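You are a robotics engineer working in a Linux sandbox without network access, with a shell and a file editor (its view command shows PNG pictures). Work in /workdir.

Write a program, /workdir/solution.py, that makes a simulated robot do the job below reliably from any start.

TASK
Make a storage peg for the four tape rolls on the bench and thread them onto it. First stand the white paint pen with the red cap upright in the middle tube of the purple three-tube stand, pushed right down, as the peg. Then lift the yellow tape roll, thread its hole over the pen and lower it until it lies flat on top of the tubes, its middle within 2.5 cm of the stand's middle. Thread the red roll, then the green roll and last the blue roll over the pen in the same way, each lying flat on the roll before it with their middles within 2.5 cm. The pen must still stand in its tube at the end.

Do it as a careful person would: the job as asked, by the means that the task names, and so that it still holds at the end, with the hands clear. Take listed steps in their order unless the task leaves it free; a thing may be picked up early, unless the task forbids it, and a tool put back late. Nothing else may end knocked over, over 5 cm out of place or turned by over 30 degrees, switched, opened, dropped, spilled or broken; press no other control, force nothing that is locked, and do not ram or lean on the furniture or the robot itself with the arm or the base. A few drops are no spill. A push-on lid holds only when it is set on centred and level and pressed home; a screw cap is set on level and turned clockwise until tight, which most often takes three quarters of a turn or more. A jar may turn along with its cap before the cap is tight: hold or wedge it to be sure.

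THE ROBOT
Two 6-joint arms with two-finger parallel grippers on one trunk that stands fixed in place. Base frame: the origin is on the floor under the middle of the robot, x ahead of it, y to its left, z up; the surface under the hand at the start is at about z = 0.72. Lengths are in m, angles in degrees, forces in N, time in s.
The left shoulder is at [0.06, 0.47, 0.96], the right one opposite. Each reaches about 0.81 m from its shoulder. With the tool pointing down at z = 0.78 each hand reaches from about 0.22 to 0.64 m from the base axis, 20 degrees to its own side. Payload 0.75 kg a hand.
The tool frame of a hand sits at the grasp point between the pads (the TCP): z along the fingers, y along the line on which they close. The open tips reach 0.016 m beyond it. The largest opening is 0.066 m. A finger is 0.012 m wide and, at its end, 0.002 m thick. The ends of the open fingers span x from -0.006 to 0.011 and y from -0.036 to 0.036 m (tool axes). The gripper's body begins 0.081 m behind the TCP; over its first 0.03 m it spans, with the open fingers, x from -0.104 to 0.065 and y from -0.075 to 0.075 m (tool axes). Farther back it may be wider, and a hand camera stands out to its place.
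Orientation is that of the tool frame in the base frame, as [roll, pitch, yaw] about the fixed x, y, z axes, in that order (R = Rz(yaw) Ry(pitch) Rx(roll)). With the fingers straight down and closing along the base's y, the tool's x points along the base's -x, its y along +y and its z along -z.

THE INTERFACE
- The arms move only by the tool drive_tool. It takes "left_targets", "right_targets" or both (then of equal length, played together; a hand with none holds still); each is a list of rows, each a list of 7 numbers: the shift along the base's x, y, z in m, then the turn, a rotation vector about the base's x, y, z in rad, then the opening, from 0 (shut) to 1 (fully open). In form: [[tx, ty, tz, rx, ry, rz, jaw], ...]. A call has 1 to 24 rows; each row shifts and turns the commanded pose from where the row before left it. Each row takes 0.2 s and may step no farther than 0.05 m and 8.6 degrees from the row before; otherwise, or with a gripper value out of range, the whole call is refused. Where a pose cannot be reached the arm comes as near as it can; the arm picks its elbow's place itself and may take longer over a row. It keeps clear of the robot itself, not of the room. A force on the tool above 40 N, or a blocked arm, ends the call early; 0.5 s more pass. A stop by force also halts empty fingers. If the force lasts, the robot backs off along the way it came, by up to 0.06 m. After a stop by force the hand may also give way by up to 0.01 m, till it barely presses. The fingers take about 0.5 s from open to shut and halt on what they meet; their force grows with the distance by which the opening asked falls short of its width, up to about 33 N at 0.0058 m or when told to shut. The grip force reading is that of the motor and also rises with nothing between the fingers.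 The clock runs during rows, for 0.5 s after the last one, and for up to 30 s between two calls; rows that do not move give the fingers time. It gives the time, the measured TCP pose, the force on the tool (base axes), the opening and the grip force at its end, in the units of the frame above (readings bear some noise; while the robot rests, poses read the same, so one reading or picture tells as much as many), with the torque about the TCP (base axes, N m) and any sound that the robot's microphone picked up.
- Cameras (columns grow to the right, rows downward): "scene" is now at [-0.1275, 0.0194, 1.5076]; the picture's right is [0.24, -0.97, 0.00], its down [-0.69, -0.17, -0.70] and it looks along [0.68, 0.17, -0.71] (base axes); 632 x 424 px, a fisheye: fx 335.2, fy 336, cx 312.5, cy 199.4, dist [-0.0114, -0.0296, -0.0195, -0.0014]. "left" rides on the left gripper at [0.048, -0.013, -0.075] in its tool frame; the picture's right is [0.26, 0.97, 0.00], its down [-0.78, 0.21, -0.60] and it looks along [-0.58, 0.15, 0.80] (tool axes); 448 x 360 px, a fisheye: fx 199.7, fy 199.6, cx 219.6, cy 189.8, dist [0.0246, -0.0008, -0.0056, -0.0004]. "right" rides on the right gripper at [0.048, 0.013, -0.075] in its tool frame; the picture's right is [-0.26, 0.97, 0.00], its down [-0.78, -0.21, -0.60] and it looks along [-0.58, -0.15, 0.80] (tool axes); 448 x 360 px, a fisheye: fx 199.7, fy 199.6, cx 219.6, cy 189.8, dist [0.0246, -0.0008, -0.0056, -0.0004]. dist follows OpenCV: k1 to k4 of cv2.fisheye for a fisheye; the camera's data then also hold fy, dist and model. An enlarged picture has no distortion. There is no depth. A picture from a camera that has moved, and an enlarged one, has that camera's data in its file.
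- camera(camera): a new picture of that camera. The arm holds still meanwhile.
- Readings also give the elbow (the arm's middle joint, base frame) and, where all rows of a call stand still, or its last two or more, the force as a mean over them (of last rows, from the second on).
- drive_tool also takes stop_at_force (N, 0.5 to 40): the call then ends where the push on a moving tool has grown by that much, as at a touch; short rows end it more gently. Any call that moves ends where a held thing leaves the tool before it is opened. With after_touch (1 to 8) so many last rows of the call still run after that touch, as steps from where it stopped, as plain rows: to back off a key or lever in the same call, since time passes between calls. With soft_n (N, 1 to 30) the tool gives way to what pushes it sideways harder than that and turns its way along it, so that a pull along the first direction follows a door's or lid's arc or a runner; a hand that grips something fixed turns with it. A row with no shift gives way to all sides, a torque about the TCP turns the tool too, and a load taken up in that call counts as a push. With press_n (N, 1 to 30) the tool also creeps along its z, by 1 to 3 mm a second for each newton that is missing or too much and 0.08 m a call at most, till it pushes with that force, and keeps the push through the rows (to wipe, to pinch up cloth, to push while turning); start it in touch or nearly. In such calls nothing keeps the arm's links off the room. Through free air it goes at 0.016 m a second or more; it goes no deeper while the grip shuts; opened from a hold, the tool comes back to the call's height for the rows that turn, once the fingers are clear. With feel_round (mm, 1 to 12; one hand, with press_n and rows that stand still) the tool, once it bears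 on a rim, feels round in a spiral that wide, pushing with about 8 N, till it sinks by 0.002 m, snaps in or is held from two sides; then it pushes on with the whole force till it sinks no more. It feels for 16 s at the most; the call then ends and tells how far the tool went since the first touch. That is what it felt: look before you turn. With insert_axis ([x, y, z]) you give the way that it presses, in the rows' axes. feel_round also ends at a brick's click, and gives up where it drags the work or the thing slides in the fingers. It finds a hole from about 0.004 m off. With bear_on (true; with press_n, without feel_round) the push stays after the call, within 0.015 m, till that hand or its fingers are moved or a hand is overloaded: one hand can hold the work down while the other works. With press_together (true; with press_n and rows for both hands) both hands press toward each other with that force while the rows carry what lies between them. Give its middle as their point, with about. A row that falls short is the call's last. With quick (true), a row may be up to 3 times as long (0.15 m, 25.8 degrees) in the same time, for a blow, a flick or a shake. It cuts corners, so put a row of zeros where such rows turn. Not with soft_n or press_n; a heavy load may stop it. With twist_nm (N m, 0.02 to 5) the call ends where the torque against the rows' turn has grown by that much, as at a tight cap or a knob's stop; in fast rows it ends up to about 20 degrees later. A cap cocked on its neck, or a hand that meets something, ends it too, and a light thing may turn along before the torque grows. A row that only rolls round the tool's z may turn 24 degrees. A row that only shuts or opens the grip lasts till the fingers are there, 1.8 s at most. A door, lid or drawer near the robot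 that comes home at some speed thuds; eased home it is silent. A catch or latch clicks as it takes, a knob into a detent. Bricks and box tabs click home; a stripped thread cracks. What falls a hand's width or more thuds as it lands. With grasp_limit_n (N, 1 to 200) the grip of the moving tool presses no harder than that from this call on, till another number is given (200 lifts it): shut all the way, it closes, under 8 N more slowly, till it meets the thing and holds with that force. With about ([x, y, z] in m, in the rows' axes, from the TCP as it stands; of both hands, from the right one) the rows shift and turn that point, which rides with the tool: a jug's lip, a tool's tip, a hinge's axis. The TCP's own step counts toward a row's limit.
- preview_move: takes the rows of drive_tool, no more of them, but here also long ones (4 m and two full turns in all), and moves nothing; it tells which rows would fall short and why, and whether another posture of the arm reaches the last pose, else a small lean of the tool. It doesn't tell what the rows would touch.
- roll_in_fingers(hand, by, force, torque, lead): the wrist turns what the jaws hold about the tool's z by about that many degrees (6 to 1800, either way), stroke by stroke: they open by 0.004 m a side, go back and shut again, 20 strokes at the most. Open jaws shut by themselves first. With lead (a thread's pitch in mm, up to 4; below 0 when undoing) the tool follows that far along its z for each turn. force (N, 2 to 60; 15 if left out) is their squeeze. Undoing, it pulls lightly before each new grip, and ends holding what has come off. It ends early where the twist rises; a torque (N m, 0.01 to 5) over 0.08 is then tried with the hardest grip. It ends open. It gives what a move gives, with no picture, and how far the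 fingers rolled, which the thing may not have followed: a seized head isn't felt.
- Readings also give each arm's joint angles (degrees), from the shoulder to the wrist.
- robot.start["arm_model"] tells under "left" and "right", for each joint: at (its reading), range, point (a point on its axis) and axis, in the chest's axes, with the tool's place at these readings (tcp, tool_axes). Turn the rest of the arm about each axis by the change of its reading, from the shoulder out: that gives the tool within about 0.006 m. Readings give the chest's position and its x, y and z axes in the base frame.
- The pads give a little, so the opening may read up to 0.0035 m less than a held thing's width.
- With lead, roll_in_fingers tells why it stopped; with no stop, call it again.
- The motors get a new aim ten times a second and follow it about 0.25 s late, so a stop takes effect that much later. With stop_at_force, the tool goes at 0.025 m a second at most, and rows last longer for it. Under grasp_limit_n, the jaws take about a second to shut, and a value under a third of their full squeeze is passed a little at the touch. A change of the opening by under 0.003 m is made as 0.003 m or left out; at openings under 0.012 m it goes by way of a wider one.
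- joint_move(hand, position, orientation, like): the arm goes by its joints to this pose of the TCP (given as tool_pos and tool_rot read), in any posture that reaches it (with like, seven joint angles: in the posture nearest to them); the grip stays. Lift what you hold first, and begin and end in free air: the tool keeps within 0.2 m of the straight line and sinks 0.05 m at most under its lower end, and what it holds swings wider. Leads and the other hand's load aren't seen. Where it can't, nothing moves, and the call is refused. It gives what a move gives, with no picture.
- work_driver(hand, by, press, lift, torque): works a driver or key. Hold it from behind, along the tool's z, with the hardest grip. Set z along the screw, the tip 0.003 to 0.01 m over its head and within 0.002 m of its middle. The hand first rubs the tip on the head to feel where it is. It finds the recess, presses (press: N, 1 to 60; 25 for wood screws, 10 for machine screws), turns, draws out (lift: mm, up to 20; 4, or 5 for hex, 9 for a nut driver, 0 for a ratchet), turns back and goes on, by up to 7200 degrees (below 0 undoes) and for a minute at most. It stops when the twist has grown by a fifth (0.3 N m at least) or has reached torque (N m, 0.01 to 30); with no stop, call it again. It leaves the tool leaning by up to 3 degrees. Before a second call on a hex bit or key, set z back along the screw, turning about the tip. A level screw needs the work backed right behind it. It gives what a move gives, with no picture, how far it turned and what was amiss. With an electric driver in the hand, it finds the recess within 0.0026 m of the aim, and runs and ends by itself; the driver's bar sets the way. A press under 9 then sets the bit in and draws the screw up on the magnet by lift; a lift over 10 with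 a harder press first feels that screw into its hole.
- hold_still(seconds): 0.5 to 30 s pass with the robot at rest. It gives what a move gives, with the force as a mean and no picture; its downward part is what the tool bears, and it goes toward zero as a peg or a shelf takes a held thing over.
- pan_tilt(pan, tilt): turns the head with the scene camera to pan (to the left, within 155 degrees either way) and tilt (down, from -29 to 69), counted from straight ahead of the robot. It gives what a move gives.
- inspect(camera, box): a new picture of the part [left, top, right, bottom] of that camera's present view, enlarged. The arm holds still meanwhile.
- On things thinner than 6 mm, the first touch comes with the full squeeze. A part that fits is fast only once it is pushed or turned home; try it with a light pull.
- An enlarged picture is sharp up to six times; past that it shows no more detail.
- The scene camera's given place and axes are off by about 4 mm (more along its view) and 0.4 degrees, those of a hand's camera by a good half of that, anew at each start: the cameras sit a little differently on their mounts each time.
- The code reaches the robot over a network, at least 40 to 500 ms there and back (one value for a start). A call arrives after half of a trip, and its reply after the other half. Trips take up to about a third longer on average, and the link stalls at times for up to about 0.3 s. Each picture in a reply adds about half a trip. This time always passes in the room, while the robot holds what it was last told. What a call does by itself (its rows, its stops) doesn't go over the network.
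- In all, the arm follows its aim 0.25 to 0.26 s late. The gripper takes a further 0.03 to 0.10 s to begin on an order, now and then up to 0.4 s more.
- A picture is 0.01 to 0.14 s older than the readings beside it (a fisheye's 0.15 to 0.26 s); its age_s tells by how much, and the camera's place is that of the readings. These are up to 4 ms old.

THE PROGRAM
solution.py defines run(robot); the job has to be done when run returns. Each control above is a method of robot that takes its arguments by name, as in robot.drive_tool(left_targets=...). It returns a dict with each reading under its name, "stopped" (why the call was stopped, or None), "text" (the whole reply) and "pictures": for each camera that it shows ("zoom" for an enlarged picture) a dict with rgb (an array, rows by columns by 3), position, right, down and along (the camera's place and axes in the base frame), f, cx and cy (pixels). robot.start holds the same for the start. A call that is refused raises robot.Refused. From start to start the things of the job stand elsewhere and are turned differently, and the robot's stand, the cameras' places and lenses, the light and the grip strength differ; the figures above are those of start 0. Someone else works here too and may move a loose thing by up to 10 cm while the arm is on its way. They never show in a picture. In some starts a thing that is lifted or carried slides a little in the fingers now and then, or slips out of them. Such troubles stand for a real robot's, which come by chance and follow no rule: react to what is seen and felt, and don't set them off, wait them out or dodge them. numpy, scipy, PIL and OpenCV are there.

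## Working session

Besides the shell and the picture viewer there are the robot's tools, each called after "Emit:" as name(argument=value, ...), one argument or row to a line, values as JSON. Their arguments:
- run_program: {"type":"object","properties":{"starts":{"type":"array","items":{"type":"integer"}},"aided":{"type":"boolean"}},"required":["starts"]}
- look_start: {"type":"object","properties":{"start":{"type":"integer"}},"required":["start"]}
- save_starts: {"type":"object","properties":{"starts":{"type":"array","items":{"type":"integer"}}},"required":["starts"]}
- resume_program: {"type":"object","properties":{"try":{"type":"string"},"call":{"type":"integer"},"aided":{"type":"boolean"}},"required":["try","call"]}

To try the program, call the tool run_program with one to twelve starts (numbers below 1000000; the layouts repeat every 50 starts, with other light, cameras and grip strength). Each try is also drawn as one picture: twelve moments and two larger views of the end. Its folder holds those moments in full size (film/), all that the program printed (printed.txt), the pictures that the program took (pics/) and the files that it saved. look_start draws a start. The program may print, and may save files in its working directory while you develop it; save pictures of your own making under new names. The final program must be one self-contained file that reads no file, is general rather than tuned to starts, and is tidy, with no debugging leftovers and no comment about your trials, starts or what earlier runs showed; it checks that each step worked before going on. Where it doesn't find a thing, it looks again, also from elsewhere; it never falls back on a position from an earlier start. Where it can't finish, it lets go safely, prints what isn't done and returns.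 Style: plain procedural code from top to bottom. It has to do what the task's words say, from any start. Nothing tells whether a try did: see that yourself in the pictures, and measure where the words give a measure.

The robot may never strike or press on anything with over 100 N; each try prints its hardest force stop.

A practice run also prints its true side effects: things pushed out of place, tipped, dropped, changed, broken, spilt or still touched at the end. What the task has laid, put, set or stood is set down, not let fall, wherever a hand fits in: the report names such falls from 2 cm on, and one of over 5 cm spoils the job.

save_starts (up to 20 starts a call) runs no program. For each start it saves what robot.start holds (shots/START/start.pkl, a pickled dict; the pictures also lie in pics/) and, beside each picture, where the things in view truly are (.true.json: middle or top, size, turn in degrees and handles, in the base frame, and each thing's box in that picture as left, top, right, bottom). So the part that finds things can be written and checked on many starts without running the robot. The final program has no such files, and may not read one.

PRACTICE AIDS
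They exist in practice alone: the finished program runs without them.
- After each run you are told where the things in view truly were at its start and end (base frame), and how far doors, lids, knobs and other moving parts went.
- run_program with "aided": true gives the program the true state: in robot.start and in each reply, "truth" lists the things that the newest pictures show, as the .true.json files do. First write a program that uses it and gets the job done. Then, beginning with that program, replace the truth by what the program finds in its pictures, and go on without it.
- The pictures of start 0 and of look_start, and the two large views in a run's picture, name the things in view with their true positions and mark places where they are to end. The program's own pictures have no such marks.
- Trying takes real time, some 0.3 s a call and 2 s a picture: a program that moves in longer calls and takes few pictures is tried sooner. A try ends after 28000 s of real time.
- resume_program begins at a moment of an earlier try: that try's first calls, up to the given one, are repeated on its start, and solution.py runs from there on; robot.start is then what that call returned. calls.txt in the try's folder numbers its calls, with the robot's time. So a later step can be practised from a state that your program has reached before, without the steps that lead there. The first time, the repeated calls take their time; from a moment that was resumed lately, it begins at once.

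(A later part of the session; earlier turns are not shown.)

```bash
cd /workdir && sed -n '760,$p' core.py; cat dbg.py
```

```text
            break
        cost += plan(name, spot, ways)[0]
        for more, heading, hand, grip in picks:
            if cost + more < best[0]:
                put, turned = best_pick(name, spot, hand, grip)
                if cost + more + put < best[0]:
                    best = (cost + more + put, (hand, grip, heading, lie_of(name, spot, turned)))
    return best[1]


def watch(robot, hand):
    """Bring a hand's camera to where it sees the stand past its open fingers."""
    target = carry(known["stand"], 0.075 * UP)
    options = []
    for heading in SIDE[hand] * np.arange(50, 111, 10):
        axes = pointing(heading, 45)
        eye = target - 0.27 * axes @ unit(np.array([-0.06, -0.02 * SIDE[hand], 1]))
        goal = frame(eye - axes @ views[hand]["pose"][:3, 3], axes)
        options.append((strain(hand, goal) + ((abs(heading) - 70) / 50) ** 2, goal))
    goal = min(options, key=lambda option: option[0])[1]
    jaw[hand] = 1.0
    if norm(between(tool_pose(hand), goal)[:3]) > 0.03:
        travel(robot, hand, goal)


# ---------------------------------------------------------------- the steps

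def let_go(robot, hand, opening):
    """Open the fingers and draw them up and out."""
    set_opening(robot, hand, opening)
    move(robot, hand, hover(tool_pose(hand), 0.015, 0.045), 0.008)


def pick_up(robot, name, hand, grip, heading):
    """Close in on a lying thing by the hand's own camera until two looks agree, and grip it.

    A thing that shows far from where it was has been moved, and needs a new plan. The fingertips
    feel for the bench; on the stand they stop short of the roll underneath.
    """
    pose = lie_of(name, known.pop(name), heading)
    planned, stacked = pose @ grip, on_stand(name, pose)
    leeway = 0.04 + 0.012 * len(tried)
    tried.append(planned)
    cramped = stacked or gap_to(carry(planned, GRIPPER), known) < 0.004
    opening = TIGHT_OPENING if cramped else NARROW_OPENING
    jaw[hand] = TIGHT_OPENING / FULL_OPENING if stacked else 1.0
    if not travel(robot, hand, hover(planned, 0.04, 0)):
        return False
    for look in range(4):
        back, height, margin = (0.015, 0.025, 18) if look else (0.04, 0.05, 45)
        if not settle(robot, hand, hover(pose @ grip, back, height), 0.02, 0.005, 0.006):
            return False
        seen = locate(name, pose, [close_view(robot, hand, {name: pose}, margin)], 0.45)
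        if seen is None:
            return False
        change, pose = norm(between(pose, seen)[:2]), lie_of(name, seen, heading)
        if norm(between(planned, pose @ grip)[:2]) > leeway:
            return False
        if trouble(hand, pose @ grip, ()) >= 100:
            known[name] = pose
            return False
        if look and change < 0.008:
            break
    else:
        return False
    set_opening(robot, hand, opening)
    grasp = pose @ grip
    there = settle(robot, hand, raised(grasp, 0.012), 0.008, opening / 11, 0.004)
    if there and stacked:
        there = settle(robot, hand, raised(grasp, 0.003), 0.004, 0.003, 0.0015)
    elif there:
        there = touch_down(robot, hand, grasp[2, 3] - 0.006, 4)
    if there:
        set_opening(robot, hand, 0)
    if not holding(hand):
        let_go(robot, hand, opening)
    return holding(hand)


def lay_down(robot, hand, goal, height):
    """Carry a held thing at a height to a tool pose at which it rests on the bench, and let go."""
    if (travel(robot, hand, goal, 0.025, height)
            and settle(robot, hand, raised(goal, 0.018), 0.015, 0.004, 0.004)):
        touch_down(robot, hand, goal[2, 3] - 0.02, 4)
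    let_go(robot, hand, NARROW_OPENING)


def shift_over(robot, name, hand, grip, heading, spot):
    """Lay a thing at another spot on the bench."""
    if pick_up(robot, name, hand, grip, heading):
        goal = spot @ grip
        lay_down(robot, hand, raised(goal, min(tool_pose(hand)[2, 3] - goal[2, 3], 0.012)),
                 CARRY_HEIGHT if placed else BENCH + 0.1)


def next_for_pen(place):
    """Where the held pen's foot may go next on its way down; None once it is in the tube.

    It nears the mouth only from above, since joints that turn back lead the tool astray.
    """
    mouth = carry(known["stand"], TUBE_TOP * UP)
    height, miss = place[2] - mouth[2], norm((place - mouth)[:2])
    if height < -0.004 and miss < 0.008:
        return None
    if height < 0.008 and miss < 0.0017:
        return mouth - 0.012 * UP
    if height < 0.0045 or miss > 0.006:
        return mouth + 0.022 * UP
    return mouth + np.clip(height - 0.007, 0.003, 0.012) * UP


def next_for_roll(name, place, tool):
    """Where a held roll's middle may go next on its way down; None once it lies on its seat.

    A roll is led a little toward the hand, which leaves its inner finger room beside the pen;
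    the first roll hardly along the tubes, since it only just spans the outer two.
    """
    axes, pen = known["stand"][:3, :3], known["stand"] @ placed["pen"]
    toward_hand = unit((carry(tool, -0.03 * UP) - place) * [1, 1, 0])
    wish = (carry(pen, 0.08 * UP) + 0.008 * toward_hand - seat(name)) @ axes
    play = np.array([0.006, 0.002 if name == "yellow" else 0.005, 0])
    goal, top = seat(name) + axes @ np.clip(wish, -play, play), carry(pen, PEN_LENGTH * UP)
    height, miss = place[2] - goal[2], norm((place - goal)[:2])
    if place[2] > top[2] and norm((place - top)[:2]) > 0.008:
        return top + 0.035 * UP
    if miss < 0.0045 and height < 0.003:
        return None
    return goal + (0 if miss < 0.004 and height < 0.015 else 0.008) * UP


def lower(robot, name, hand, grip):
    """Steer a held thing down onto its seat, measuring it before each move; push the pen home."""
    pushed = False
    for _ in range(20):
        watch(robot, OTHER[hand])
        tool = tool_pose(hand)
        guess = tool @ inv(grip)
        pose = locate(name, guess, stand_views(robot, OTHER[hand], {name: guess}), 0.3, tilt=0.2)
        if pose is None or not holding(hand):
            return False
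        grip, height = inv(pose) @ tool, pose[2, 3] - seat(name)[2]
        place = next_for_pen(pose[:3, 3]) if name == "pen" else next_for_roll(name, pose[:3, 3], tool)
        if place is None and (name != "pen" or pushed and height < 0.005):
            return True
        pushed = place is None
        if pushed:
            went = touch_down(robot, hand, tool[2, 3] - height - 0.004, 5)
        else:
            goals = {yaw: frame(place, yawed(yaw) @ upright(pose)) @ grip for yaw in range(-40, 41, 10)}
            goal = goals[min(goals, key=lambda yaw: trouble(hand, goals[yaw], ()) + abs(yaw) / 4)]
            if trouble(hand, goal, ()) >= 100:
                return False
            if name == "pen" and place[2] < seat(name)[2] + TUBE_TOP + 0.01:
                went = move(robot, hand, goal, 0.004)
            else:
                went = settle(robot, hand, goal, 0.007, 0.0015 if place[2] > seat(name)[2] else 0.004)
        if not went:
            return False
    return False


def bring(robot, name, hand, grip, axes):
    """Carry a held thing to its seat and let go of it there; failing that, put it back."""
    source, goal = tool_pose(hand), frame(over_stand(name), axes) @ grip
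    if travel(robot, hand, goal, 0.025, goal[2, 3]) and lower(robot, name, hand, grip):
        width = reading[hand + "_gripper_width"]
        opening = NARROW_OPENING if name == "pen" else max(width, 0.01) + 0.007
        # Fingers that spring open at once would knock the pen aslant.
        for step in np.arange(width + 0.0035, opening - 0.003, 0.0035)[:2]:
            set_opening(robot, hand, step)
        let_go(robot, hand, opening)
        return True
    if holding(hand):
        lay_down(robot, hand, source, CARRY_HEIGHT)
    return False


def check(robot, name, hand):
    """Look with a hand's camera and the scene camera: does a thing sit well, does the pen stand?"""
    watch(robot, hand)
    pics = stand_views(robot, hand, {name: frame(seat(name)), "cap": frame(seat("pen"))})
    park(robot, hand)
    pose = locate(name, frame(seat(name)), pics, 0.45, tilt=0.2)
    if pose is None or not on_stand(name, pose):
        return False, False
    known[name] = pose
    sits = (pose[2, 3] < seat(name)[2] + 0.007 and off_seat(name, pose) < 0.021
            and tilt_of(pose) < (12 if name == "pen" else 4))
    if name == "pen":
        return sits, sits
    cap = locate("cap", known["stand"] @ placed["pen"], pics, 0.2)
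    if cap is None or not on_stand("pen", cap):
        return sits, False
    placed["pen"] = inv(known["stand"]) @ cap
    return sits, True


def put_in_place(robot, name):
    """Take a thing to its seat until it is seen to sit well; gives what is amiss, if anything."""
    known.pop(name, None)
    tried.clear()
    for _ in range(10):
        for hand in SIDE:
            park(robot, hand)
        if not find(robot, "stand"):
            return "the stand was not found"
        if name not in known and not find(robot, name):
            return "it was not found"
        front = survey(name)
        ways = ways_to_seat(name)
        cost, hand, grip, heading, axes = plan(name, known[name], ways)
        shift = plan_shift(name, ways, front, min(cost, 100)) if cost > 15 else None
        if shift is not None:
            shift_over(robot, name, *shift)
        elif cost >= 100:
            del known[name]
        elif pick_up(robot, name, hand, grip, heading):
            set_down = bring(robot, name, hand, grip, axes)
            park(robot, hand)
            sits, pen_stands = check(robot, name, OTHER[hand])
            if set_down and not (sits and pen_stands):
                sits, pen_stands = check(robot, name, hand)
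            if sits and (set_down or name == "pen"):
                placed[name] = inv(known["stand"]) @ known.pop(name)
                return None if pen_stands else "the pen is no longer seen to stand in its tube"
    return "it could not be brought to its place"


def run(robot):
    reading.update(robot.start)
    for hand in SIDE:
        way[hand], jaw[hand] = np.zeros(6), 1.0
        whole_view(robot, hand)
    reading.update(robot.pan_tilt(pan=3, tilt=54))
    steps = ["pen", *ROLLS]
    for number, name in enumerate(steps):
        amiss = put_in_place(robot, name)
        if amiss:
            for hand in SIDE:
                park(robot, hand)
            print(f"Stopped at the {name if name == 'pen' else name + ' roll'}: {amiss}.")
            print("Not done:", ", ".join(steps[number:]))
            return
    print("The pen stands in the middle tube with the four rolls round it.")


# ======== practice-only logging ========
import pickle as _pk, time as _time
np.set_printoptions(precision=1, suppress=True, linewidth=200)
_LOG=[]; _T={'truth':None,'n':0,'fits':[],'ev':[]}
def _truth(name):
    T=_T['truth'] or []
    if name in('pen','cap'):
        c=[t for t in T if t['name']=='paint pen cap' and abs(t['centre'][1])<0.5]; b=[t for t in T if t['name']=='paint pen' and abs(t['centre'][1])<0.5]
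        return [(t['centre'],t['tilt']) for t in b+c]
    if name=='stand': return [t['top'] for t in T if 'well' in t['name']]
    return [(t['centre'],t['tilt']) for t in T if t['name']==('masking tape' if name=='blue' else 'tape roll')]
class _R:
    def __init__(s,r): s._r=r; s.start=r.start; s.Refused=r.Refused
    def __getattr__(s,k):
        f=getattr(s._r,k)
        def g(**kw):
            _T['n']+=1
            try: r=f(**kw)
            except s.Refused as e:
                print('REFUSED',k,e); _T['ev'].append(f'REFUSED#{_T["n"]}'); raise
            if r.get('truth'): _T['truth']=r['truth']
            if k=='drive_tool':
                h='left' if 'left_targets' in kw else 'right'
                print(f"   #{_T['n']} t{r['time_s']} {h[0]} n{len(kw[h+'_targets'])} p{r[h+'_tool_pos']} q{[round(x) for x in r[h+'_joint angles']]} F{r[h+'_contact_force']} w{r[h+'_gripper_width']}"+(' press' if 'press_n' in kw else '')+(f" STOP {r['stopped']}" if r['stopped'] else ''))
                extra=[l for l in r['text'].split('\n') if not l.startswith(('left_','right_','time_s','chest','head')) and 'joints allow' not in l and 'stops so far' not in l]
                if extra: print('   TEXT',extra); _T['ev'].append(f'TEXT#{_T["n"]}')
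                if r['stopped']: _T['ev'].append(f'STOP#{_T["n"]}')
            return r
        return g
_picture=picture
def picture(data):
    p=_picture(data); p['id']=_T['n']; return p
_SL={}
def _slim(p):
    if p['id'] not in _SL: _SL[p['id']]=cv2.imencode('.png',np.uint8(p['rgb']))[1]
    return {k:(_SL[p['id']] if k=='rgb' else np.copy(v) if k=='pose' else v) for k,v in p.items() if k not in COLOURS}
def _ps(T): return f"{np.round(T[:3,3]*1000,1)} ax{np.round(T[:3,2]*57.3,1)}"
_fit=fit
def fit(name,guess,pics,**kw):
    r=_fit(name,guess,pics,**kw); _T['fits'].append(r); return r
_locate=locate
def locate(name,guess,pics,least,**kw):
    _T['fits']=[]
    r=_locate(name,guess,pics,least,**kw)
    pics=[p for p in pics if p is not None]
    if not _T['fits']:
        print(' locate',name,'no pictures'); return r
    pose,sup=max(_T['fits'],key=lambda f:f[1])
    _LOG.append(dict(name=name,guess=guess,pose=pose,sup=sup,least=least,pics=[_slim(p) for p in pics],kw=kw,truth=_T['truth'],stand=known.get('stand'),placed=dict(placed)))
    ids=[p['id'] for p in pics]; bad='' if r is not None else ' REJECTED'
    if r is None: _T['ev'].append(f'rej-{name}#{ids[0]}')
    if name!='stand' and (kw.get('tilt')==0.2 or name=='cap'):
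        st=_truth('stand'); tr=_truth(name); n='pen' if name=='cap' else name
        s=f"MEASURE {ids} {name} sup {sup:.2f}{bad} off {(pose[:3,3]-seat(n))*1000} ax {pose[:2,2]*57.3} dguess {(pose[:3,3]-guess[:3,3])*1000}"
        if st and tr:
            base=np.array(st[0])+[0,0,seat(n)[2]-seat('pen')[2]]
            if n=='pen':
                z=0.0615 if name=='pen' else 0.115; t=tr[0 if name=='pen' else -1]
                s+=f" TRUE {(np.array(t[0])-base)*1000} tilt {t[1]} ERR {(carry(pose,[0,0,z])-seat(n)-np.array(t[0])+base)*1000}"
            else:
                t=min(tr,key=lambda t:norm(np.array(t[0])-base-(pose[:3,3]-seat(name)))); s+=f" tilt {t[1]} ERR {(pose[:3,3]-seat(n)-np.array(t[0])+base)*1000}"
        print(s)
    else: print(f" {ids} locate {name} sup {sup:.2f}{bad} {_ps(pose)} d{between(guess,pose)*[1000,1000,1000,57.3,57.3,57.3]}")
    return r
def _wrap(n):
    f=globals()[n]
    def g(*a,**k):
        args=[x for x in a if isinstance(x,(str,int,float,np.integer))]
        print(f">{n} {args} call {_T['n']}")
        r=f(*a,**k)
        print(f"<{n} {r if not isinstance(r,(tuple,np.ndarray)) else [x if np.ndim(x)==0 else _ps(x) for x in r]}")
        if r is False or (n=='check' and not all(r)) or n in('shift_over','lay_down'): _T['ev'].append(f"{n}({args[0] if args else ''})#{_T['n']}")
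        return r
    globals()[n]=g
for _n in ('pick_up','lower','put_in_place','find','lay_down','shift_over','plan_shift','check','bring'):
    if _n in globals(): _wrap(_n)
_pick_up=pick_up
def pick_up(robot,name,hand,grip,heading):
    print('GRIP',name,hand,'z',grip[:3,2].round(2).tolist(),'x',grip[:3,0].round(2).tolist(),'heading',heading,'cost',round(best_pick(name,known[name],hand,grip)[0],1))
    return _pick_up(robot,name,hand,grip,heading)
_run=run
def run(robot):
    t0=_time.time()
    try: _run(_R(robot))
    finally:
        _pk.dump(_LOG,open('log.pkl','wb'))
        print('\n'.join(['.'*300]*5))
        print('EVENTS',list(placed),_T['ev'],'real',round(_time.time()-t0),'cpu',round(_time.process_time()))
```

```bash
cd /workdir && cp core.py core_v7.py && cat core.py dbg.py > solution.py && cat t20.py && cat view.py && cat pl.sh
```

```text
import glob,pickle,numpy as np,sys
for d in sorted(sum([glob.glob(f'runs/{r}_start*') for r in sys.argv[1:]],[])):
    try: log=pickle.load(open(d+'/log.pkl','rb'))
    except Exception: continue
    out=[]; last=None
    for l in log:
        p=[x for x in (l['truth'] or []) if x['name']=='paint pen' and abs(x['centre'][1])<0.4]
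        if p and 'pen' in l.get('placed',{}):
            s=(len(l['placed']),p[0]['tilt'])
            if s!=last and (s[1]>0 or (last and last[1]>0)): out.append(f"{s[0]}:{s[1]}@{l['pics'][0]['id']}")
            last=s
    print(d[5:],' '.join(out))
import sys,pickle,glob
from core import *
from mont import mont
def load(run):
    L=pickle.load(open(f'runs/{run}/log.pkl','rb'))
    for l in L:
        for p in l['pics']:
            if p['rgb'].ndim<3: p['rgb']=np.float32(cv2.imdecode(p['rgb'],1))
    return L
def draw(pic,items,label=''):
    im=np.uint8(pic['rgb'][...,::-1]).copy()
    for name,pose,col in items:
        for c,h,o in outlines(name,pose,pic):
            cv2.polylines(im,[np.int32(np.clip(project(pic,carry(pose,o)),-3000,3000)*16)],True,col,1,cv2.LINE_AA,4)
    cv2.putText(im,label,(3,14),0,0.5,(255,0,255),2)
    return im
if __name__=='__main__':
    ims=[]
    for a in sys.argv[1:]:
        run,ids=a.split(':'); ids=ids.split(',')
        for l in load(run):
            if any(str(p['id']) in ids or f"{p['id']}{l['name']}" in ids for p in l['pics']):
                placed.clear(); placed.update(l.get('placed',{}))
                for p in l['pics']: ims.append(draw(p,[(l['name'],l['guess'],(0,255,255)),(l['name'],l['pose'],(0,255,0))],f"{run[4:]} {p['id']} {l['name']} {l['sup']:.2f}"))
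    mont(ims,'m.png',min(4,len(ims)),400)
#!/bin/bash
# pl.sh run from to : log lines between two call numbers, without the stand fits
awk -v a=$2 -v b=$3 '{ if (match($0,/^   #[0-9]+/)) n=substr($0,5,RLENGTH-4)+0; if (n>=a && n<=b) print }' runs/$1/printed.txt | grep -v 'locate stand\|^>find\|^<find' | cut -c1-${4:-190}
```

Emit:
run_program(
  starts=[81,64,70,75,84,85,86,87],
  aided=true,
)

```text
start 81: the program ran to its end; ended at 351 s after 215 calls; force stops 0; side effects: none; picture: runs/035_start81/film.png
truly, at the start (base frame, m): paint pen middle [0.309, -0.02, 0.728], turned -90.0 degrees; paint pen stand middle well top [0.486, 0.01, 0.728], turned 90.0 degrees; tape roll middle [0.37, 0.17, 0.73], turned 0.0 degrees; assembly bench top [0.66, -0.05, 0.72], turned 0.0 degrees; tape roll middle [0.379, -0.158, 0.73], turned 96.0 degrees; tape roll middle [0.474, 0.346, 0.73], turned 88.0 degrees; masking tape middle [0.468, -0.271, 0.726], turned -89.0 degrees; ball bearing middle [0.555, -0.185, 0.723], turned -92.0 degrees; idler wheel middle [0.562, -0.1, 0.729], turned -88.0 degrees; paint pen cap middle [0.255, -0.02, 0.728], turned -90.0 degrees; paint pen stand middle [0.486, 0.01, 0.744], turned 90.0 degrees; ball bearing middle [0.595, -0.2, 0.723], turned -88.0 degrees; badge back middle [0.562, -0.3, 0.723], turned -88.0 degrees; ball bearing middle [0.63, -0.18, 0.723], turned -95.0 degrees; idler wheel middle [0.63, -0.08, 0.729], turned -95.0 degrees; badge back middle [0.63, -0.29, 0.723], turned -95.0 degrees
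truly, at the end (base frame, m): paint pen middle [0.488, 0.012, 0.789], turned -180.0 degrees; paint pen stand middle well top [0.487, 0.011, 0.728], turned 90.0 degrees; tape roll middle [0.488, 0.012, 0.778], turned -54.0 degrees; assembly bench top [0.66, -0.05, 0.72], turned 0.0 degrees; tape roll middle [0.492, 0.006, 0.798], turned 178.0 degrees; tape roll middle [0.493, 0.016, 0.818], turned 86.0 degrees; masking tape middle [0.49, 0.006, 0.834], turned -1.0 degrees; game turret middle [0.49, 0.6, 0.748], turned -95.0 degrees; game turret middle [0.43, 0.66, 0.748], turned -88.0 degrees; printed vase middle [0.602, 0.48, 0.765], turned 0.0 degrees; badge front middle [0.562, -0.385, 0.723], turned -88.0 degrees; leather key tag middle [0.58, -0.48, 0.722], turned -88.0 degrees; printed vase middle [0.601, 0.371, 0.765], turned 20.0 degrees; toy rocket middle [0.58, 0.62, 0.757], turned -95.0 degrees; badge back middle [0.562, -0.3, 0.723], turned -88.0 degrees; sponge middle [0.39, -0.78, 0.736]
truly, parts that move: insert press power switch turns from 0 (shut) to 24 (open) degrees: -0 at the start, -0 to -0 on the way, -0 at the end; insert press ram slides from 0 (shut) to 58 (open) mm: -0 at the start, -0 to -0 on the way, -0 at the end
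, 43, -36] F[-3.4, -2.4, -0.4] w0.0167
   #211 t342.3 r n8 p[0.5221, -0.0254, 0.8994] q[40, 44, 0, 59, 17, 49, -34] F[0.0, 0.6, -8.2] w0.0167
<bring True
   #212 t346.3 r n15 p[0.332, -0.4765, 0.9973] q[-4, -22, 0, 125, 3, 66, -20] F[10.6, 0.3, 2.3] w0.0167
>check ['blue', 'left'] call 212
 [213] locate stand sup 0.98 [489.   12.5 718.2] ax[-0.6 -0.2 57.3] d[ 0.  -0.   0.1 -0.  -0.   0. ]
 [214] locate stand sup 0.96 [487.4  -0.4 730.4] ax[ 2.8  3.  57.2] d[ -1.6 -12.9  12.2  -3.1   3.4   1.8]
   #215 t350.5 l n10 p[0.3287, 0.4787, 0.9846] q[-4, -21, 0, 126, 4, 66, -21] F[11.7, -0.1, 0.9] w0.0659
MEASURE [213, 214] blue sup 0.92 off [ 4.2 -4.8  0.3] ax [ 0.5 -0.2] dguess [ 4.2 -4.8  0.3]
MEASURE [213, 214] cap sup 0.91 off [ 1.8  1.9 -0.3] ax [-1.1 -0.4] dguess [ 0.7 -0.4  0. ]
<check [np.True_, True]
<put_in_place None
The pen stands in the middle tube with the four rolls round it.
............................................................................................................................................................................................................................................................................................................
............................................................................................................................................................................................................................................................................................................
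............................................................................................................................................................................................................................................................................................................
............................................................................................................................................................................................................................................................................................................
............................................................................................................................................................................................................................................................................................................
EVENTS ['pen', 'yellow', 'red', 'green', 'blue'] ['rej-stand#81', 'rej-stand#86'] real 1073 cpu 15

start 64: the program ran to its end; ended at 358 s after 277 calls; force stops 0; side effects: none; picture: runs/035_start64/film.png
truly, at the start (base frame, m): paint pen middle [0.309, 0.03, 0.728], turned -90.0 degrees; paint pen stand middle well top [0.452, 0.049, 0.728], turned 90.0 degrees; tape roll middle [0.33, 0.227, 0.73], turned 11.0 degrees; assembly bench top [0.66, 0.0, 0.72], turned 0.0 degrees; tape roll middle [0.33, -0.124, 0.73], turned 5.0 degrees; tape roll middle [0.478, 0.39, 0.73], turned 143.0 degrees; masking tape middle [0.47, -0.219, 0.726], turned 93.0 degrees; ball bearing middle [0.555, -0.135, 0.723], turned -92.0 degrees; idler wheel middle [0.562, -0.05, 0.729], turned -88.0 degrees; paint pen stand middle [0.452, 0.049, 0.744], turned 90.0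 degrees; ball bearing middle [0.595, -0.15, 0.723], turned -88.0 degrees; badge back middle [0.562, -0.25, 0.723], turned -88.0 degrees; paint pen cap middle [0.255, 0.03, 0.728], turned -90.0 degrees; ball bearing middle [0.63, -0.13, 0.723], turned -95.0 degrees; idler wheel middle [0.63, -0.03, 0.729], turned -95.0 degrees; badge back middle [0.63, -0.24, 0.723], turned -95.0 degrees
truly, at the end (base frame, m): paint pen middle [0.453, 0.05, 0.789], turned -21.0 degrees; paint pen stand middle well top [0.452, 0.049, 0.728], turned 90.0 degrees; tape roll middle [0.458, 0.047, 0.778], turned 59.0 degrees; assembly bench top [0.66, 0.0, 0.72], turned 0.0 degrees; tape roll middle [0.459, 0.044, 0.798], turned -16.0 degrees; tape roll middle [0.46, 0.05, 0.818], turned 111.0 degrees; masking tape middle [0.458, 0.042, 0.834], turned -177.0 degrees; game turret middle [0.49, 0.65, 0.748], turned -95.0 degrees; game turret middle [0.43, 0.71, 0.748], turned -88.0 degrees; printed vase middle [0.601, 0.421, 0.765], turned 20.0 degrees; printed vase middle [0.602, 0.53, 0.765], turned 0.0 degrees; brass eyelet middle [0.55, -0.515, 0.722], turned -88.0 degrees; brass eyelet middle [0.575, -0.495, 0.722], turned -95.0 degrees; sponge middle [0.39, -0.73, 0.736]; leather key tag middle [0.58, -0.43, 0.722], turned -88.0 degrees; brass eyelet middle [0.58, -0.535, 0.722], turned -92.0 degrees
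truly, parts that move: insert press power switch turns from 0 (shut) to 24 (open) degrees: -0 at the start, -0 to -0 on the way, -0 at the end; insert press ram slides from 0 (shut) to 58 (open) mm: -0 at the start, -0 to -0 on the way, -0 at the end
up 0.98 [455.1  55.6 713. ] ax[-0.5 -0.2 57.3] d[ 0.2 -0.1 -0.2  0.  -0.  -0. ]
 [276] locate stand sup 0.96 [439.3  68.8 698.7] ax[-3.2 -5.6 56.9] d[-15.8  13.2 -14.3   5.5  -2.5  -4.4]
   #277 t358.2 l n12 p[0.3292, 0.4805, 0.9796] q[-5, -20, 0, 127, 4, 65, -22] F[13.9, -0.5, -0.2] w0.0659
MEASURE [275, 276] blue sup 0.93 off [ 5.9 -6.5  0.4] ax [ 0.5 -0.1] dguess [ 5.9 -6.5  0.4] tilt 0 ERR [-0.1  0.5  0.4]
MEASURE [275, 276] cap sup 0.84 off [1.2 1.  0. ] ax [-0.8 -0.5] dguess [ 1.2  0.3 -0.1] TRUE [ 1.  1. 61.] tilt 0 ERR [-1.4 -1.  54. ]
<check [np.True_, True]
<put_in_place None
The pen stands in the middle tube with the four rolls round it.
............................................................................................................................................................................................................................................................................................................
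............................................................................................................................................................................................................................................................................................................
............................................................................................................................................................................................................................................................................................................
............................................................................................................................................................................................................................................................................................................
............................................................................................................................................................................................................................................................................................................
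EVENTS ['pen', 'yellow', 'red', 'green', 'blue'] ['pick_up(pen)#14', 'lay_down(left)#38', 'shift_over(pen)#38', 'pick_up(yellow)#97', 'rej-yellow#105', 'pick_up(yellow)#105', 'shift_over(yellow)#105', 'rej-stand#134', 'rej-red#148', 'pick_up(red)#148', 'rej-stand#170', 'rej-stand#176', 'rej-stand#182', 'rej-stand#259'] real 1065 cpu 22

start 70: the program ran to its end; ended at 274 s after 227 calls; force stops 0; side effects: none; picture: runs/035_start70/film.png
truly, at the start (base frame, m): paint pen middle [0.359, -0.02, 0.728], turned -90.0 degrees; paint pen stand middle well top [0.502, -0.096, 0.728], turned 90.0 degrees; tape roll middle [0.403, 0.205, 0.73], turned -176.0 degrees; assembly bench top [0.71, -0.05, 0.72], turned 0.0 degrees; tape roll middle [0.372, -0.184, 0.73], turned -9.0 degrees; tape roll middle [0.487, 0.346, 0.73], turned -158.0 degrees; masking tape middle [0.5, -0.25, 0.726], turned 0.0 degrees; paint pen stand middle [0.502, -0.096, 0.744], turned 90.0 degrees; paint pen cap middle [0.305, -0.02, 0.728], turned -90.0 degrees; ball bearing middle [0.605, -0.185, 0.723], turned -92.0 degrees; idler wheel middle [0.612, -0.1, 0.729], turned -88.0 degrees; badge back middle [0.612, -0.3, 0.723], turned -88.0 degrees; ball bearing middle [0.645, -0.2, 0.723], turned -88.0 degrees; ball bearing middle [0.68, -0.18, 0.723], turned -95.0 degrees; printed mount middle [0.61, 0.115, 0.729], turned -88.0 degrees; idler wheel middle [0.68, -0.08, 0.729], turned -95.0 degrees
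truly, at the end (base frame, m): paint pen middle [0.504, -0.094, 0.789], turned 176.0 degrees; paint pen stand middle well top [0.502, -0.096, 0.728], turned 90.0 degrees; tape roll middle [0.509, -0.094, 0.778], turned 112.0 degrees; assembly bench top [0.71, -0.05, 0.72], turned 0.0 degrees; tape roll middle [0.508, -0.099, 0.798], turned 60.0 degrees; tape roll middle [0.507, -0.092, 0.818], turned -137.0 degrees; masking tape middle [0.506, -0.101, 0.834], turned -1.0 degrees; game turret middle [0.48, 0.66, 0.748], turned -88.0 degrees; game turret middle [0.54, 0.6, 0.748], turned -95.0 degrees; printed vase middle [0.652, 0.48, 0.765], turned 0.0 degrees; badge front middle [0.612, -0.385, 0.723], turned -88.0 degrees; leather key tag middle [0.63, -0.48, 0.722], turned -88.0 degrees; sponge middle [0.44, -0.78, 0.736]; printed vase middle [0.651, 0.371, 0.765], turned 20.0 degrees; toy rocket middle [0.63, 0.62, 0.757], turned -95.0 degrees; badge back middle [0.612, -0.3, 0.723], turned -88.0 degrees
truly, parts that move: insert press power switch turns from 0 (shut) to 24 (open) degrees: -0 at the start, -0 to -0 on the way, -0 at the end
[28, 37, 0, 87, 59, 30, -90] F[-1.3, 0.6, 4.2] w0.0174
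   #223 t267.5 r n8 p[0.5347, -0.1285, 0.9012] q[27, 31, 0, 87, 49, 36, -79] F[-2.0, 0.5, -10.2] w0.0174
<bring True
   #224 t270.5 r n12 p[0.3341, -0.4779, 0.9954] q[-4, -22, 0, 125, 3, 66, -20] F[12.6, -0.9, 2.1] w0.0174
>check ['blue', 'left'] call 224
 [225] locate stand sup 0.99 [492.8 -88.2 717.8] ax[-0.2 -0.2 57.3] d[ 0.2 -0.1 -0.3  0.  -0.   0. ]
 [226] locate stand sup 1.00 [502.  -94.4 731.4] ax[ 5.5  4.6 56.8] d[ 9.3 -6.2 13.6 -4.6  5.9  4.2]
   #227 t273.9 l n12 p[0.3297, 0.4755, 0.9923] q[-4, -22, 0, 126, 3, 66, -20] F[12.0, 0.4, 2.3] w0.0661
MEASURE [225, 226] blue sup 0.95 off [ 4.5 -5.2  0.1] ax [ 0.7 -0.5] dguess [ 4.5 -5.2  0.1]
MEASURE [225, 226] cap sup 0.91 off [ 0.4  1.  -0.3] ax [-0.  -0.1] dguess [ 0.4 -0.5  0.1]
<check [np.True_, True]
<put_in_place None
The pen stands in the middle tube with the four rolls round it.
............................................................................................................................................................................................................................................................................................................
............................................................................................................................................................................................................................................................................................................
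............................................................................................................................................................................................................................................................................................................
............................................................................................................................................................................................................................................................................................................
............................................................................................................................................................................................................................................................................................................
EVENTS ['pen', 'yellow', 'red', 'green', 'blue'] ['pick_up(red)#106'] real 907 cpu 16

start 75: the program ran to its end; ended at 268 s after 197 calls; force stops 0; side effects: none; picture: runs/035_start75/film.png
truly, at the start (base frame, m): paint pen middle [0.309, -0.02, 0.728], turned -90.0 degrees; paint pen stand middle well top [0.447, -0.055, 0.728], turned 90.0 degrees; tape roll middle [0.38, 0.166, 0.73], turned 28.0 degrees; assembly bench top [0.66, -0.05, 0.72], turned 0.0 degrees; tape roll middle [0.35, -0.2, 0.73], turned 0.0 degrees; tape roll middle [0.522, 0.208, 0.73], turned -103.0 degrees; masking tape middle [0.444, -0.367, 0.726], turned 84.0 degrees; paint pen cap middle [0.255, -0.02, 0.728], turned -90.0 degrees; paint pen stand middle [0.447, -0.055, 0.744], turned 90.0 degrees; badge back middle [0.562, -0.3, 0.723], turned -88.0 degrees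; ball bearing middle [0.555, -0.185, 0.723], turned -92.0 degrees; badge front middle [0.562, -0.385, 0.723], turned -88.0 degrees; ball bearing middle [0.595, -0.2, 0.723], turned -88.0 degrees; printed mount middle [0.56, 0.115, 0.729], turned -88.0 degrees; idler wheel middle [0.562, -0.1, 0.729], turned -88.0 degrees; badge back middle [0.63, -0.29, 0.723], turned -95.0 degrees
truly, at the end (base frame, m): paint pen middle [0.448, -0.053, 0.789], turned 166.0 degrees; paint pen stand middle well top [0.447, -0.055, 0.728], turned 90.0 degrees; tape roll middle [0.453, -0.052, 0.778], turned -78.0 degrees; assembly bench top [0.66, -0.05, 0.72], turned 0.0 degrees; tape roll middle [0.453, -0.057, 0.798], turned -1.0 degrees; tape roll middle [0.451, -0.051, 0.818], turned -104.0 degrees; masking tape middle [0.451, -0.059, 0.834], turned 84.0 degrees; game turret middle [0.49, 0.6, 0.748], turned -95.0 degrees; game turret middle [0.43, 0.66, 0.748], turned -88.0 degrees; printed vase middle [0.602, 0.48, 0.765], turned 0.0 degrees; badge front middle [0.562, -0.385, 0.723], turned -88.0 degrees; leather key tag middle [0.58, -0.48, 0.722], turned -88.0 degrees; printed vase middle [0.601, 0.371, 0.765], turned 20.0 degrees; toy rocket middle [0.58, 0.62, 0.757], turned -95.0 degrees; badge back middle [0.562, -0.3, 0.723], turned -88.0 degrees; toy rocket middle [0.55, 0.72, 0.757], turned -88.0 degrees
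truly, parts that move: insert press power switch turns from 0 (shut) to 24 (open) degrees: -0 at the start, -0 to -0 on the way, -0 at the end; bench scale tare button slides from 0 (shut) to 3 (open) mm: -0 at the start, -0 to -0 on the way, -0 at the end; arbor press ram slides from 0 (shut) to 50 (open) mm: -0 at the start, -0 to -0 on the way, -0 at the end

   #193 t260.7 r n8 p[0.4878, -0.0793, 0.8905] q[34, 32, 0, 88, 50, 36, -76] F[0.1, 1.8, -10.0] w0.0168
<bring True
   #194 t264.2 r n13 p[0.3318, -0.4757, 0.9966] q[-3, -22, 0, 125, 3, 67, -20] F[10.4, -0.6, 0.2] w0.0168
>check ['blue', 'left'] call 194
 [195] locate stand sup 0.99 [441.4 -57.7 719.7] ax[-0.1  0.2 57.3] d[ 0.3 -0.  -0.2 -0.  -0.  -0.1]
 [196] locate stand sup 0.98 [450.5 -54.  724.6] ax[ 0.3  0.6 57.3] d[ 9.1  3.7  4.9 -0.3  0.4  0.1]
   #197 t267.6 l n11 p[0.3304, 0.4801, 0.9848] q[-5, -21, 0, 126, 4, 65, -22] F[12.3, 0.0, 0.7] w0.0659
MEASURE [195, 196] blue sup 0.95 off [ 4.7 -3.9 -0.1] ax [0.7 0.2] dguess [ 4.7 -3.9 -0.1] tilt 0 ERR [ 0.7  0.1 -0.1]
MEASURE [195, 196] cap sup 0.92 off [ 0.9  2.3 -0.5] ax [-0.4 -0. ] dguess [ 1.5  0.3 -0.1] TRUE [ 1.  2. 61.] tilt 0 ERR [-0.9  0.3 53.5]
<check [np.True_, True]
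<put_in_place None
The pen stands in the middle tube with the four rolls round it.
............................................................................................................................................................................................................................................................................................................
............................................................................................................................................................................................................................................................................................................
............................................................................................................................................................................................................................................................................................................
............................................................................................................................................................................................................................................................................................................
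............................................................................................................................................................................................................................................................................................................
EVENTS ['pen', 'yellow', 'red', 'green', 'blue'] [] real 796 cpu 14

start 84: the program ran to its end; ended at 262 s after 209 calls; force stops 0; side effects: none; picture: runs/035_start84/film.png
truly, at the start (base frame, m): paint pen middle [0.309, 0.03, 0.728], turned -90.0 degrees; paint pen stand middle well top [0.473, -0.002, 0.728], turned 90.0 degrees; tape roll middle [0.387, 0.212, 0.73], turned 92.0 degrees; assembly bench top [0.66, 0.0, 0.72], turned 0.0 degrees; tape roll middle [0.35, -0.15, 0.73], turned 0.0 degrees; tape roll middle [0.403, 0.338, 0.73], turned -91.0 degrees; masking tape middle [0.458, -0.227, 0.726], turned 4.0 degrees; ball bearing middle [0.555, -0.135, 0.723], turned -92.0 degrees; badge back middle [0.562, -0.25, 0.723], turned -88.0 degrees; paint pen stand middle [0.473, -0.002, 0.744], turned 90.0 degrees; ball bearing middle [0.595, -0.15, 0.723], turned -88.0 degrees; idler wheel middle [0.562, -0.05, 0.729], turned -88.0 degrees; badge front middle [0.562, -0.335, 0.723], turned -88.0 degrees; ball bearing middle [0.63, -0.13, 0.723], turned -95.0 degrees; badge back middle [0.63, -0.24, 0.723], turned -95.0 degrees; printed mount middle [0.56, 0.165, 0.729], turned -88.0 degrees
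truly, at the end (base frame, m): paint pen middle [0.475, -0.003, 0.789], turned -1.0 degrees; paint pen stand middle well top [0.473, -0.002, 0.728], turned 90.0 degrees; tape roll middle [0.478, 0.0, 0.778], turned -25.0 degrees; assembly bench top [0.66, 0.0, 0.72], turned 0.0 degrees; tape roll middle [0.472, -0.013, 0.798], turned 1.0 degrees; tape roll middle [0.472, 0.004, 0.818], turned -93.0 degrees; masking tape middle [0.474, -0.007, 0.834], turned 97.0 degrees; game turret middle [0.49, 0.65, 0.748], turned -95.0 degrees; game turret middle [0.43, 0.71, 0.748], turned -88.0 degrees; printed vase middle [0.602, 0.53, 0.765], turned 0.0 degrees; printed vase middle [0.601, 0.421, 0.765], turned 20.0 degrees; sponge middle [0.39, -0.73, 0.736]; leather key tag middle [0.58, -0.43, 0.722], turned -88.0 degrees; paint pen middle [0.49, -0.711, 0.728], turned 0.0 degrees; badge front middle [0.562, -0.335, 0.723], turned -88.0 degrees; test cube middle [0.58, -0.62, 0.73], turned -88.0 degrees
truly, parts that move: insert press power switch turns from 0 (shut) to 24 (open) degrees: -0 at the start, -0 to -0 on the way, -0 at the end
1] w0.0169
   #205 t255.2 r n8 p[0.514, -0.0366, 0.897] q[36, 39, 0, 74, 41, 38, -59] F[8.7, 7.7, -6.8] w0.0171
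<bring True
   #206 t258.8 r n15 p[0.335, -0.4779, 0.9992] q[-4, -22, 0, 124, 4, 67, -22] F[11.9, 0.0, 3.5] w0.0171
>check ['blue', 'left'] call 206
 [207] locate stand sup 0.97 [470.9   0.7 720.7] ax[-0.5  0.1 57.3] d[-0. -0.  0.  0. -0. -0.]
 [208] locate stand sup 0.96 [473.3  -4.  719.2] ax[ 0.5 -0.2 57.3] d[ 2.3 -4.7 -1.5  0.2  1.   0. ]
   #209 t261.7 l n10 p[0.3315, 0.4788, 0.9801] q[-4, -20, 0, 126, 4, 65, -22] F[12.5, 0.5, 1.8] w0.066
MEASURE [207, 208] blue sup 0.94 off [ 1.2 -4.9 -0. ] ax [ 0.5 -0.1] dguess [ 1.2 -4.9 -0. ] tilt 0 ERR [ 0.2  0.1 -0. ]
MEASURE [207, 208] cap sup 0.91 off [ 2.1 -1.  -0.5] ax [-1.1  0.3] dguess [ 0.7 -0.3  0.1] TRUE [ 2. -1. 61.] tilt 0 ERR [-2.   0.7 53.5]
<check [np.True_, True]
<put_in_place None
The pen stands in the middle tube with the four rolls round it.
............................................................................................................................................................................................................................................................................................................
............................................................................................................................................................................................................................................................................................................
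............................................................................................................................................................................................................................................................................................................
............................................................................................................................................................................................................................................................................................................
............................................................................................................................................................................................................................................................................................................
EVENTS ['pen', 'yellow', 'red', 'green', 'blue'] [] real 845 cpu 15

start 85: the program ran to its end; ended at 343 s after 235 calls; force stops 0; side effects: none; picture: runs/035_start85/film.png
truly, at the start (base frame, m): paint pen middle [0.309, 0.03, 0.728], turned -90.0 degrees; paint pen stand middle well top [0.429, 0.01, 0.728], turned 90.0 degrees; tape roll middle [0.365, 0.273, 0.73], turned 2.0 degrees; assembly bench top [0.66, 0.0, 0.72], turned 0.0 degrees; tape roll middle [0.316, -0.154, 0.73], turned 8.0 degrees; tape roll middle [0.445, 0.409, 0.73], turned 144.0 degrees; masking tape middle [0.45, -0.2, 0.726], turned 0.0 degrees; paint pen stand middle [0.429, 0.01, 0.744], turned 90.0 degrees; ball bearing middle [0.555, -0.135, 0.723], turned -92.0 degrees; idler wheel middle [0.562, -0.05, 0.729], turned -88.0 degrees; ball bearing middle [0.595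, -0.15, 0.723], turned -88.0 degrees; paint pen cap middle [0.255, 0.03, 0.728], turned -90.0 degrees; badge back middle [0.562, -0.25, 0.723], turned -88.0 degrees; ball bearing middle [0.63, -0.13, 0.723], turned -95.0 degrees; idler wheel middle [0.63, -0.03, 0.729], turned -95.0 degrees; badge back middle [0.63, -0.24, 0.723], turned -95.0 degrees
truly, at the end (base frame, m): paint pen middle [0.43, 0.008, 0.789], turned -2.0 degrees; paint pen stand middle well top [0.429, 0.01, 0.728], turned 90.0 degrees; tape roll middle [0.436, 0.012, 0.778], turned -113.0 degrees; assembly bench top [0.66, 0.0, 0.72], turned 0.0 degrees; tape roll middle [0.435, 0.004, 0.798], turned -3.0 degrees; tape roll middle [0.432, 0.011, 0.818], turned 132.0 degrees; masking tape middle [0.433, 0.006, 0.834], turned 98.0 degrees; game turret middle [0.49, 0.65, 0.748], turned -95.0 degrees; game turret middle [0.43, 0.71, 0.748], turned -88.0 degrees; printed vase middle [0.602, 0.53, 0.765], turned 0.0 degrees; printed vase middle [0.601, 0.421, 0.765], turned 20.0 degrees; sponge middle [0.39, -0.73, 0.736]; leather key tag middle [0.58, -0.43, 0.722], turned -88.0 degrees; paint pen middle [0.49, -0.711, 0.728], turned 0.0 degrees; badge front middle [0.562, -0.335, 0.723], turned -88.0 degrees; test cube middle [0.58, -0.62, 0.73], turned -88.0 degrees
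truly, parts that move: insert press power switch turns from 0 (shut) to 24 (open) degrees: -0 at the start, -0 to -0 on the way, -0 at the end
.8938] q[40, 35, 0, 81, 44, 34, -72] F[11.5, 9.4, -6.2] w0.0164
<bring True
   #232 t338.6 r n15 p[0.3325, -0.4767, 0.9974] q[-4, -22, 0, 125, 3, 67, -21] F[12.0, 0.3, 1.1] w0.0164
>check ['blue', 'left'] call 232
 [233] locate stand sup 0.98 [418.8   5.7 710.4] ax[-0.1  0.2 57.3] d[-0.1 -0.  -0.1 -0.  -0.   0. ]
 [234] locate stand sup 0.99 [438.    0.8 725.7] ax[-0.5  1.7 57.3] d[19.2 -4.9 15.3 -1.5 -0.4  0.8]
   #235 t342.6 l n12 p[0.3285, 0.4798, 0.9843] q[-5, -21, 0, 127, 4, 65, -22] F[12.3, 0.3, 1.5] w0.0659
MEASURE [233, 234] blue sup 0.93 off [ 4.2 -4.3  0. ] ax [1.1 0.1] dguess [ 4.2 -4.3  0. ] tilt 0 ERR [ 0.2 -0.3  0. ]
MEASURE [233, 234] cap sup 0.92 off [ 2.2 -2.1 -0.2] ax [-0.6  0. ] dguess [ 0.9 -0.2 -0.6] TRUE [ 1. -2. 61.] tilt 0 ERR [ 0.1 -0.1 53.8]
<check [np.True_, True]
<put_in_place None
The pen stands in the middle tube with the four rolls round it.
............................................................................................................................................................................................................................................................................................................
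............................................................................................................................................................................................................................................................................................................
............................................................................................................................................................................................................................................................................................................
............................................................................................................................................................................................................................................................................................................
............................................................................................................................................................................................................................................................................................................
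EVENTS ['pen', 'yellow', 'red', 'green', 'blue'] ['lay_down(left)#29', 'shift_over(pen)#29'] real 1174 cpu 17

start 86: the program ran to its end; ended at 301 s after 203 calls; force stops 0; side effects: none; picture: runs/035_start86/film.png
truly, at the start (base frame, m): paint pen middle [0.309, -0.02, 0.728], turned -90.0 degrees; paint pen stand middle well top [0.439, -0.052, 0.728], turned 90.0 degrees; tape roll middle [0.452, 0.126, 0.73], turned -173.0 degrees; assembly bench top [0.66, -0.05, 0.72], turned 0.0 degrees; tape roll middle [0.337, -0.194, 0.73], turned 0.0 degrees; tape roll middle [0.524, 0.249, 0.73], turned -73.0 degrees; masking tape middle [0.45, -0.25, 0.726], turned 0.0 degrees; paint pen cap middle [0.255, -0.02, 0.728], turned -90.0 degrees; paint pen stand middle [0.439, -0.052, 0.744], turned 90.0 degrees; ball bearing middle [0.555, -0.185, 0.723], turned -92.0 degrees; badge back middle [0.562, -0.3, 0.723], turned -88.0 degrees; printed mount middle [0.56, 0.115, 0.729], turned -88.0 degrees; idler wheel middle [0.562, -0.1, 0.729], turned -88.0 degrees; ball bearing middle [0.595, -0.2, 0.723], turned -88.0 degrees; badge front middle [0.562, -0.385, 0.723], turned -88.0 degrees; ball bearing middle [0.63, -0.18, 0.723], turned -95.0 degrees
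truly, at the end (base frame, m): paint pen middle [0.443, -0.049, 0.789], turned 171.0 degrees; paint pen stand middle well top [0.441, -0.05, 0.728], turned 90.0 degrees; tape roll middle [0.446, -0.048, 0.778], turned 101.0 degrees; assembly bench top [0.66, -0.05, 0.72], turned 0.0 degrees; tape roll middle [0.446, -0.052, 0.798], turned 1.0 degrees; tape roll middle [0.438, -0.046, 0.818], turned -170.0 degrees; masking tape middle [0.439, -0.055, 0.834], turned 9.0 degrees; game turret middle [0.49, 0.6, 0.748], turned -95.0 degrees; game turret middle [0.43, 0.66, 0.748], turned -88.0 degrees; printed vase middle [0.602, 0.48, 0.765], turned 0.0 degrees; badge front middle [0.562, -0.385, 0.723], turned -88.0 degrees; leather key tag middle [0.58, -0.48, 0.722], turned -88.0 degrees; brass eyelet middle [0.575, -0.545, 0.722], turned -95.0 degrees; printed vase middle [0.601, 0.371, 0.765], turned 20.0 degrees; toy rocket middle [0.58, 0.62, 0.757], turned -95.0 degrees; badge back middle [0.562, -0.3, 0.723], turned -88.0 degrees
truly, parts that move: insert press power switch turns from 0 (shut) to 24 (open) degrees: -0 at the start, -0 to -0 on the way, -0 at the end; bench scale tare button slides from 0 (shut) to 3 (open) mm: -0 at the start, -0 to -0 on the way, -0 at the end
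68
   #199 t293.9 r n8 p[0.4728, -0.0751, 0.8925] q[36, 30, 0, 91, 46, 33, -75] F[-0.1, -0.3, -9.1] w0.0168
<bring True
   #200 t297.2 r n13 p[0.3344, -0.4762, 0.9933] q[-3, -21, 0, 125, 3, 66, -20] F[12.6, 0.6, 1.1] w0.0168
>check ['blue', 'left'] call 200
 [201] locate stand sup 0.98 [440.6 -56.6 716.6] ax[-0.6  0.5 57.3] d[ 0.1 -0.  -0.1 -0.  -0.  -0.1]
 [202] locate stand sup 0.96 [434.3 -56.1 720.6] ax[ 1.8  0.4 57.3] d[-6.3  0.5  4.   0.2  2.4  0.1]
   #203 t301.1 l n11 p[0.3257, 0.483, 0.9864] q[-6, -22, 0, 127, 4, 66, -23] F[13.0, 0.8, 2.2] w0.066
MEASURE [201, 202] blue sup 0.94 off [-1.3 -5.4 -0.3] ax [0.3 0.3] dguess [-1.3 -5.4 -0.3] tilt 0 ERR [ 0.7 -0.4 -0.3]
MEASURE [201, 202] cap sup 0.95 off [ 2.2  0.5 -0.5] ax [-0.9  0.7] dguess [ 1.6 -0.6  0.1] TRUE [ 2.  1. 61.] tilt 0 ERR [-1.7  0.9 53.5]
<check [np.True_, True]
<put_in_place None
The pen stands in the middle tube with the four rolls round it.
............................................................................................................................................................................................................................................................................................................
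............................................................................................................................................................................................................................................................................................................
............................................................................................................................................................................................................................................................................................................
............................................................................................................................................................................................................................................................................................................
............................................................................................................................................................................................................................................................................................................
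EVENTS ['pen', 'yellow', 'red', 'green', 'blue'] [] real 987 cpu 14

start 87: the program ran to its end; ended at 278 s after 226 calls; force stops 0; side effects: none; picture: runs/035_start87/film.png
truly, at the start (base frame, m): paint pen middle [0.359, 0.03, 0.728], turned -90.0 degrees; paint pen stand middle well top [0.498, -0.011, 0.728], turned 90.0 degrees; tape roll middle [0.396, 0.223, 0.73], turned -160.0 degrees; assembly bench top [0.71, 0.0, 0.72], turned 0.0 degrees; tape roll middle [0.362, -0.137, 0.73], turned 175.0 degrees; tape roll middle [0.509, 0.406, 0.73], turned -162.0 degrees; masking tape middle [0.508, -0.264, 0.726], turned 180.0 degrees; paint pen stand middle [0.498, -0.011, 0.744], turned 90.0 degrees; ball bearing middle [0.605, -0.135, 0.723], turned -92.0 degrees; badge back middle [0.612, -0.25, 0.723], turned -88.0 degrees; paint pen cap middle [0.305, 0.03, 0.728], turned -90.0 degrees; idler wheel middle [0.612, -0.05, 0.729], turned -88.0 degrees; ball bearing middle [0.645, -0.15, 0.723], turned -88.0 degrees; badge front middle [0.612, -0.335, 0.723], turned -88.0 degrees; ball bearing middle [0.68, -0.13, 0.723], turned -95.0 degrees; badge back middle [0.68, -0.24, 0.723], turned -95.0 degrees
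truly, at the end (base frame, m): paint pen middle [0.497, -0.008, 0.789], turned 14.0 degrees; paint pen stand middle well top [0.498, -0.011, 0.728], turned 90.0 degrees; tape roll middle [0.5, -0.01, 0.778], turned 92.0 degrees; assembly bench top [0.71, 0.0, 0.72], turned 0.0 degrees; tape roll middle [0.503, -0.012, 0.798], turned -117.0 degrees; tape roll middle [0.501, -0.007, 0.818], turned 177.0 degrees; masking tape middle [0.503, -0.013, 0.834], turned -179.0 degrees; game turret middle [0.54, 0.65, 0.748], turned -95.0 degrees; game turret middle [0.48, 0.71, 0.748], turned -88.0 degrees; sponge middle [0.44, -0.73, 0.736]; brass eyelet middle [0.6, -0.515, 0.722], turned -88.0 degrees; printed vase middle [0.652, 0.53, 0.765], turned 0.0 degrees; printed vase middle [0.651, 0.421, 0.765], turned 20.0 degrees; brass eyelet middle [0.625, -0.495, 0.722], turned -95.0 degrees; leather key tag middle [0.63, -0.43, 0.722], turned -88.0 degrees; paint pen middle [0.54, -0.711, 0.728], turned 0.0 degrees
truly, parts that move: insert press power switch turns from 0 (shut) to 24 (open) degrees: -0 at the start, -0 to -0 on the way, -0 at the end; bench scale tare button slides from 0 (shut) to 3 (open) mm: -0 at the start, -0 to -0 on the way, -0 at the end
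0.0174
   #222 t271.1 r n8 p[0.5309, -0.0338, 0.8921] q[36, 41, 0, 70, 39, 36, -60] F[11.6, 8.9, -7.1] w0.0174
<bring True
   #223 t274.8 r n15 p[0.333, -0.4784, 0.9991] q[-4, -22, 0, 124, 3, 67, -21] F[13.3, 0.2, 1.3] w0.0174
>check ['blue', 'left'] call 223
 [224] locate stand sup 0.99 [491.3 -21.8 718.7] ax[-0.4  0.4 57.3] d[ 0.2 -0.  -0.2 -0.  -0.   0. ]
 [225] locate stand sup 0.95 [487.2  -8.5 711.4] ax[ 0.2 -2.  57.3] d[-4.1 13.3 -7.4  2.4  0.7 -1.4]
   #226 t278.0 l n11 p[0.332, 0.4797, 0.9838] q[-5, -21, 0, 126, 4, 65, -22] F[13.1, 0.2, 1.0] w0.0659
MEASURE [224, 225] blue sup 0.96 off [ 5.8 -1.8  0.3] ax [0.5 0.5] dguess [ 5.8 -1.8  0.3] tilt 0 ERR [0.8 0.2 0.3]
MEASURE [224, 225] cap sup 0.96 off [-1.3  2.6 -0.2] ax [-0.5  0.5] dguess [ 0.5 -0.7  0.1] TRUE [-1.  3. 61.] tilt 0 ERR [-1.3  0.6 53.7]
<check [np.True_, True]
<put_in_place None
The pen stands in the middle tube with the four rolls round it.
............................................................................................................................................................................................................................................................................................................
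............................................................................................................................................................................................................................................................................................................
............................................................................................................................................................................................................................................................................................................
............................................................................................................................................................................................................................................................................................................
............................................................................................................................................................................................................................................................................................................
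EVENTS ['pen', 'yellow', 'red', 'green', 'blue'] [] real 858 cpu 17
```

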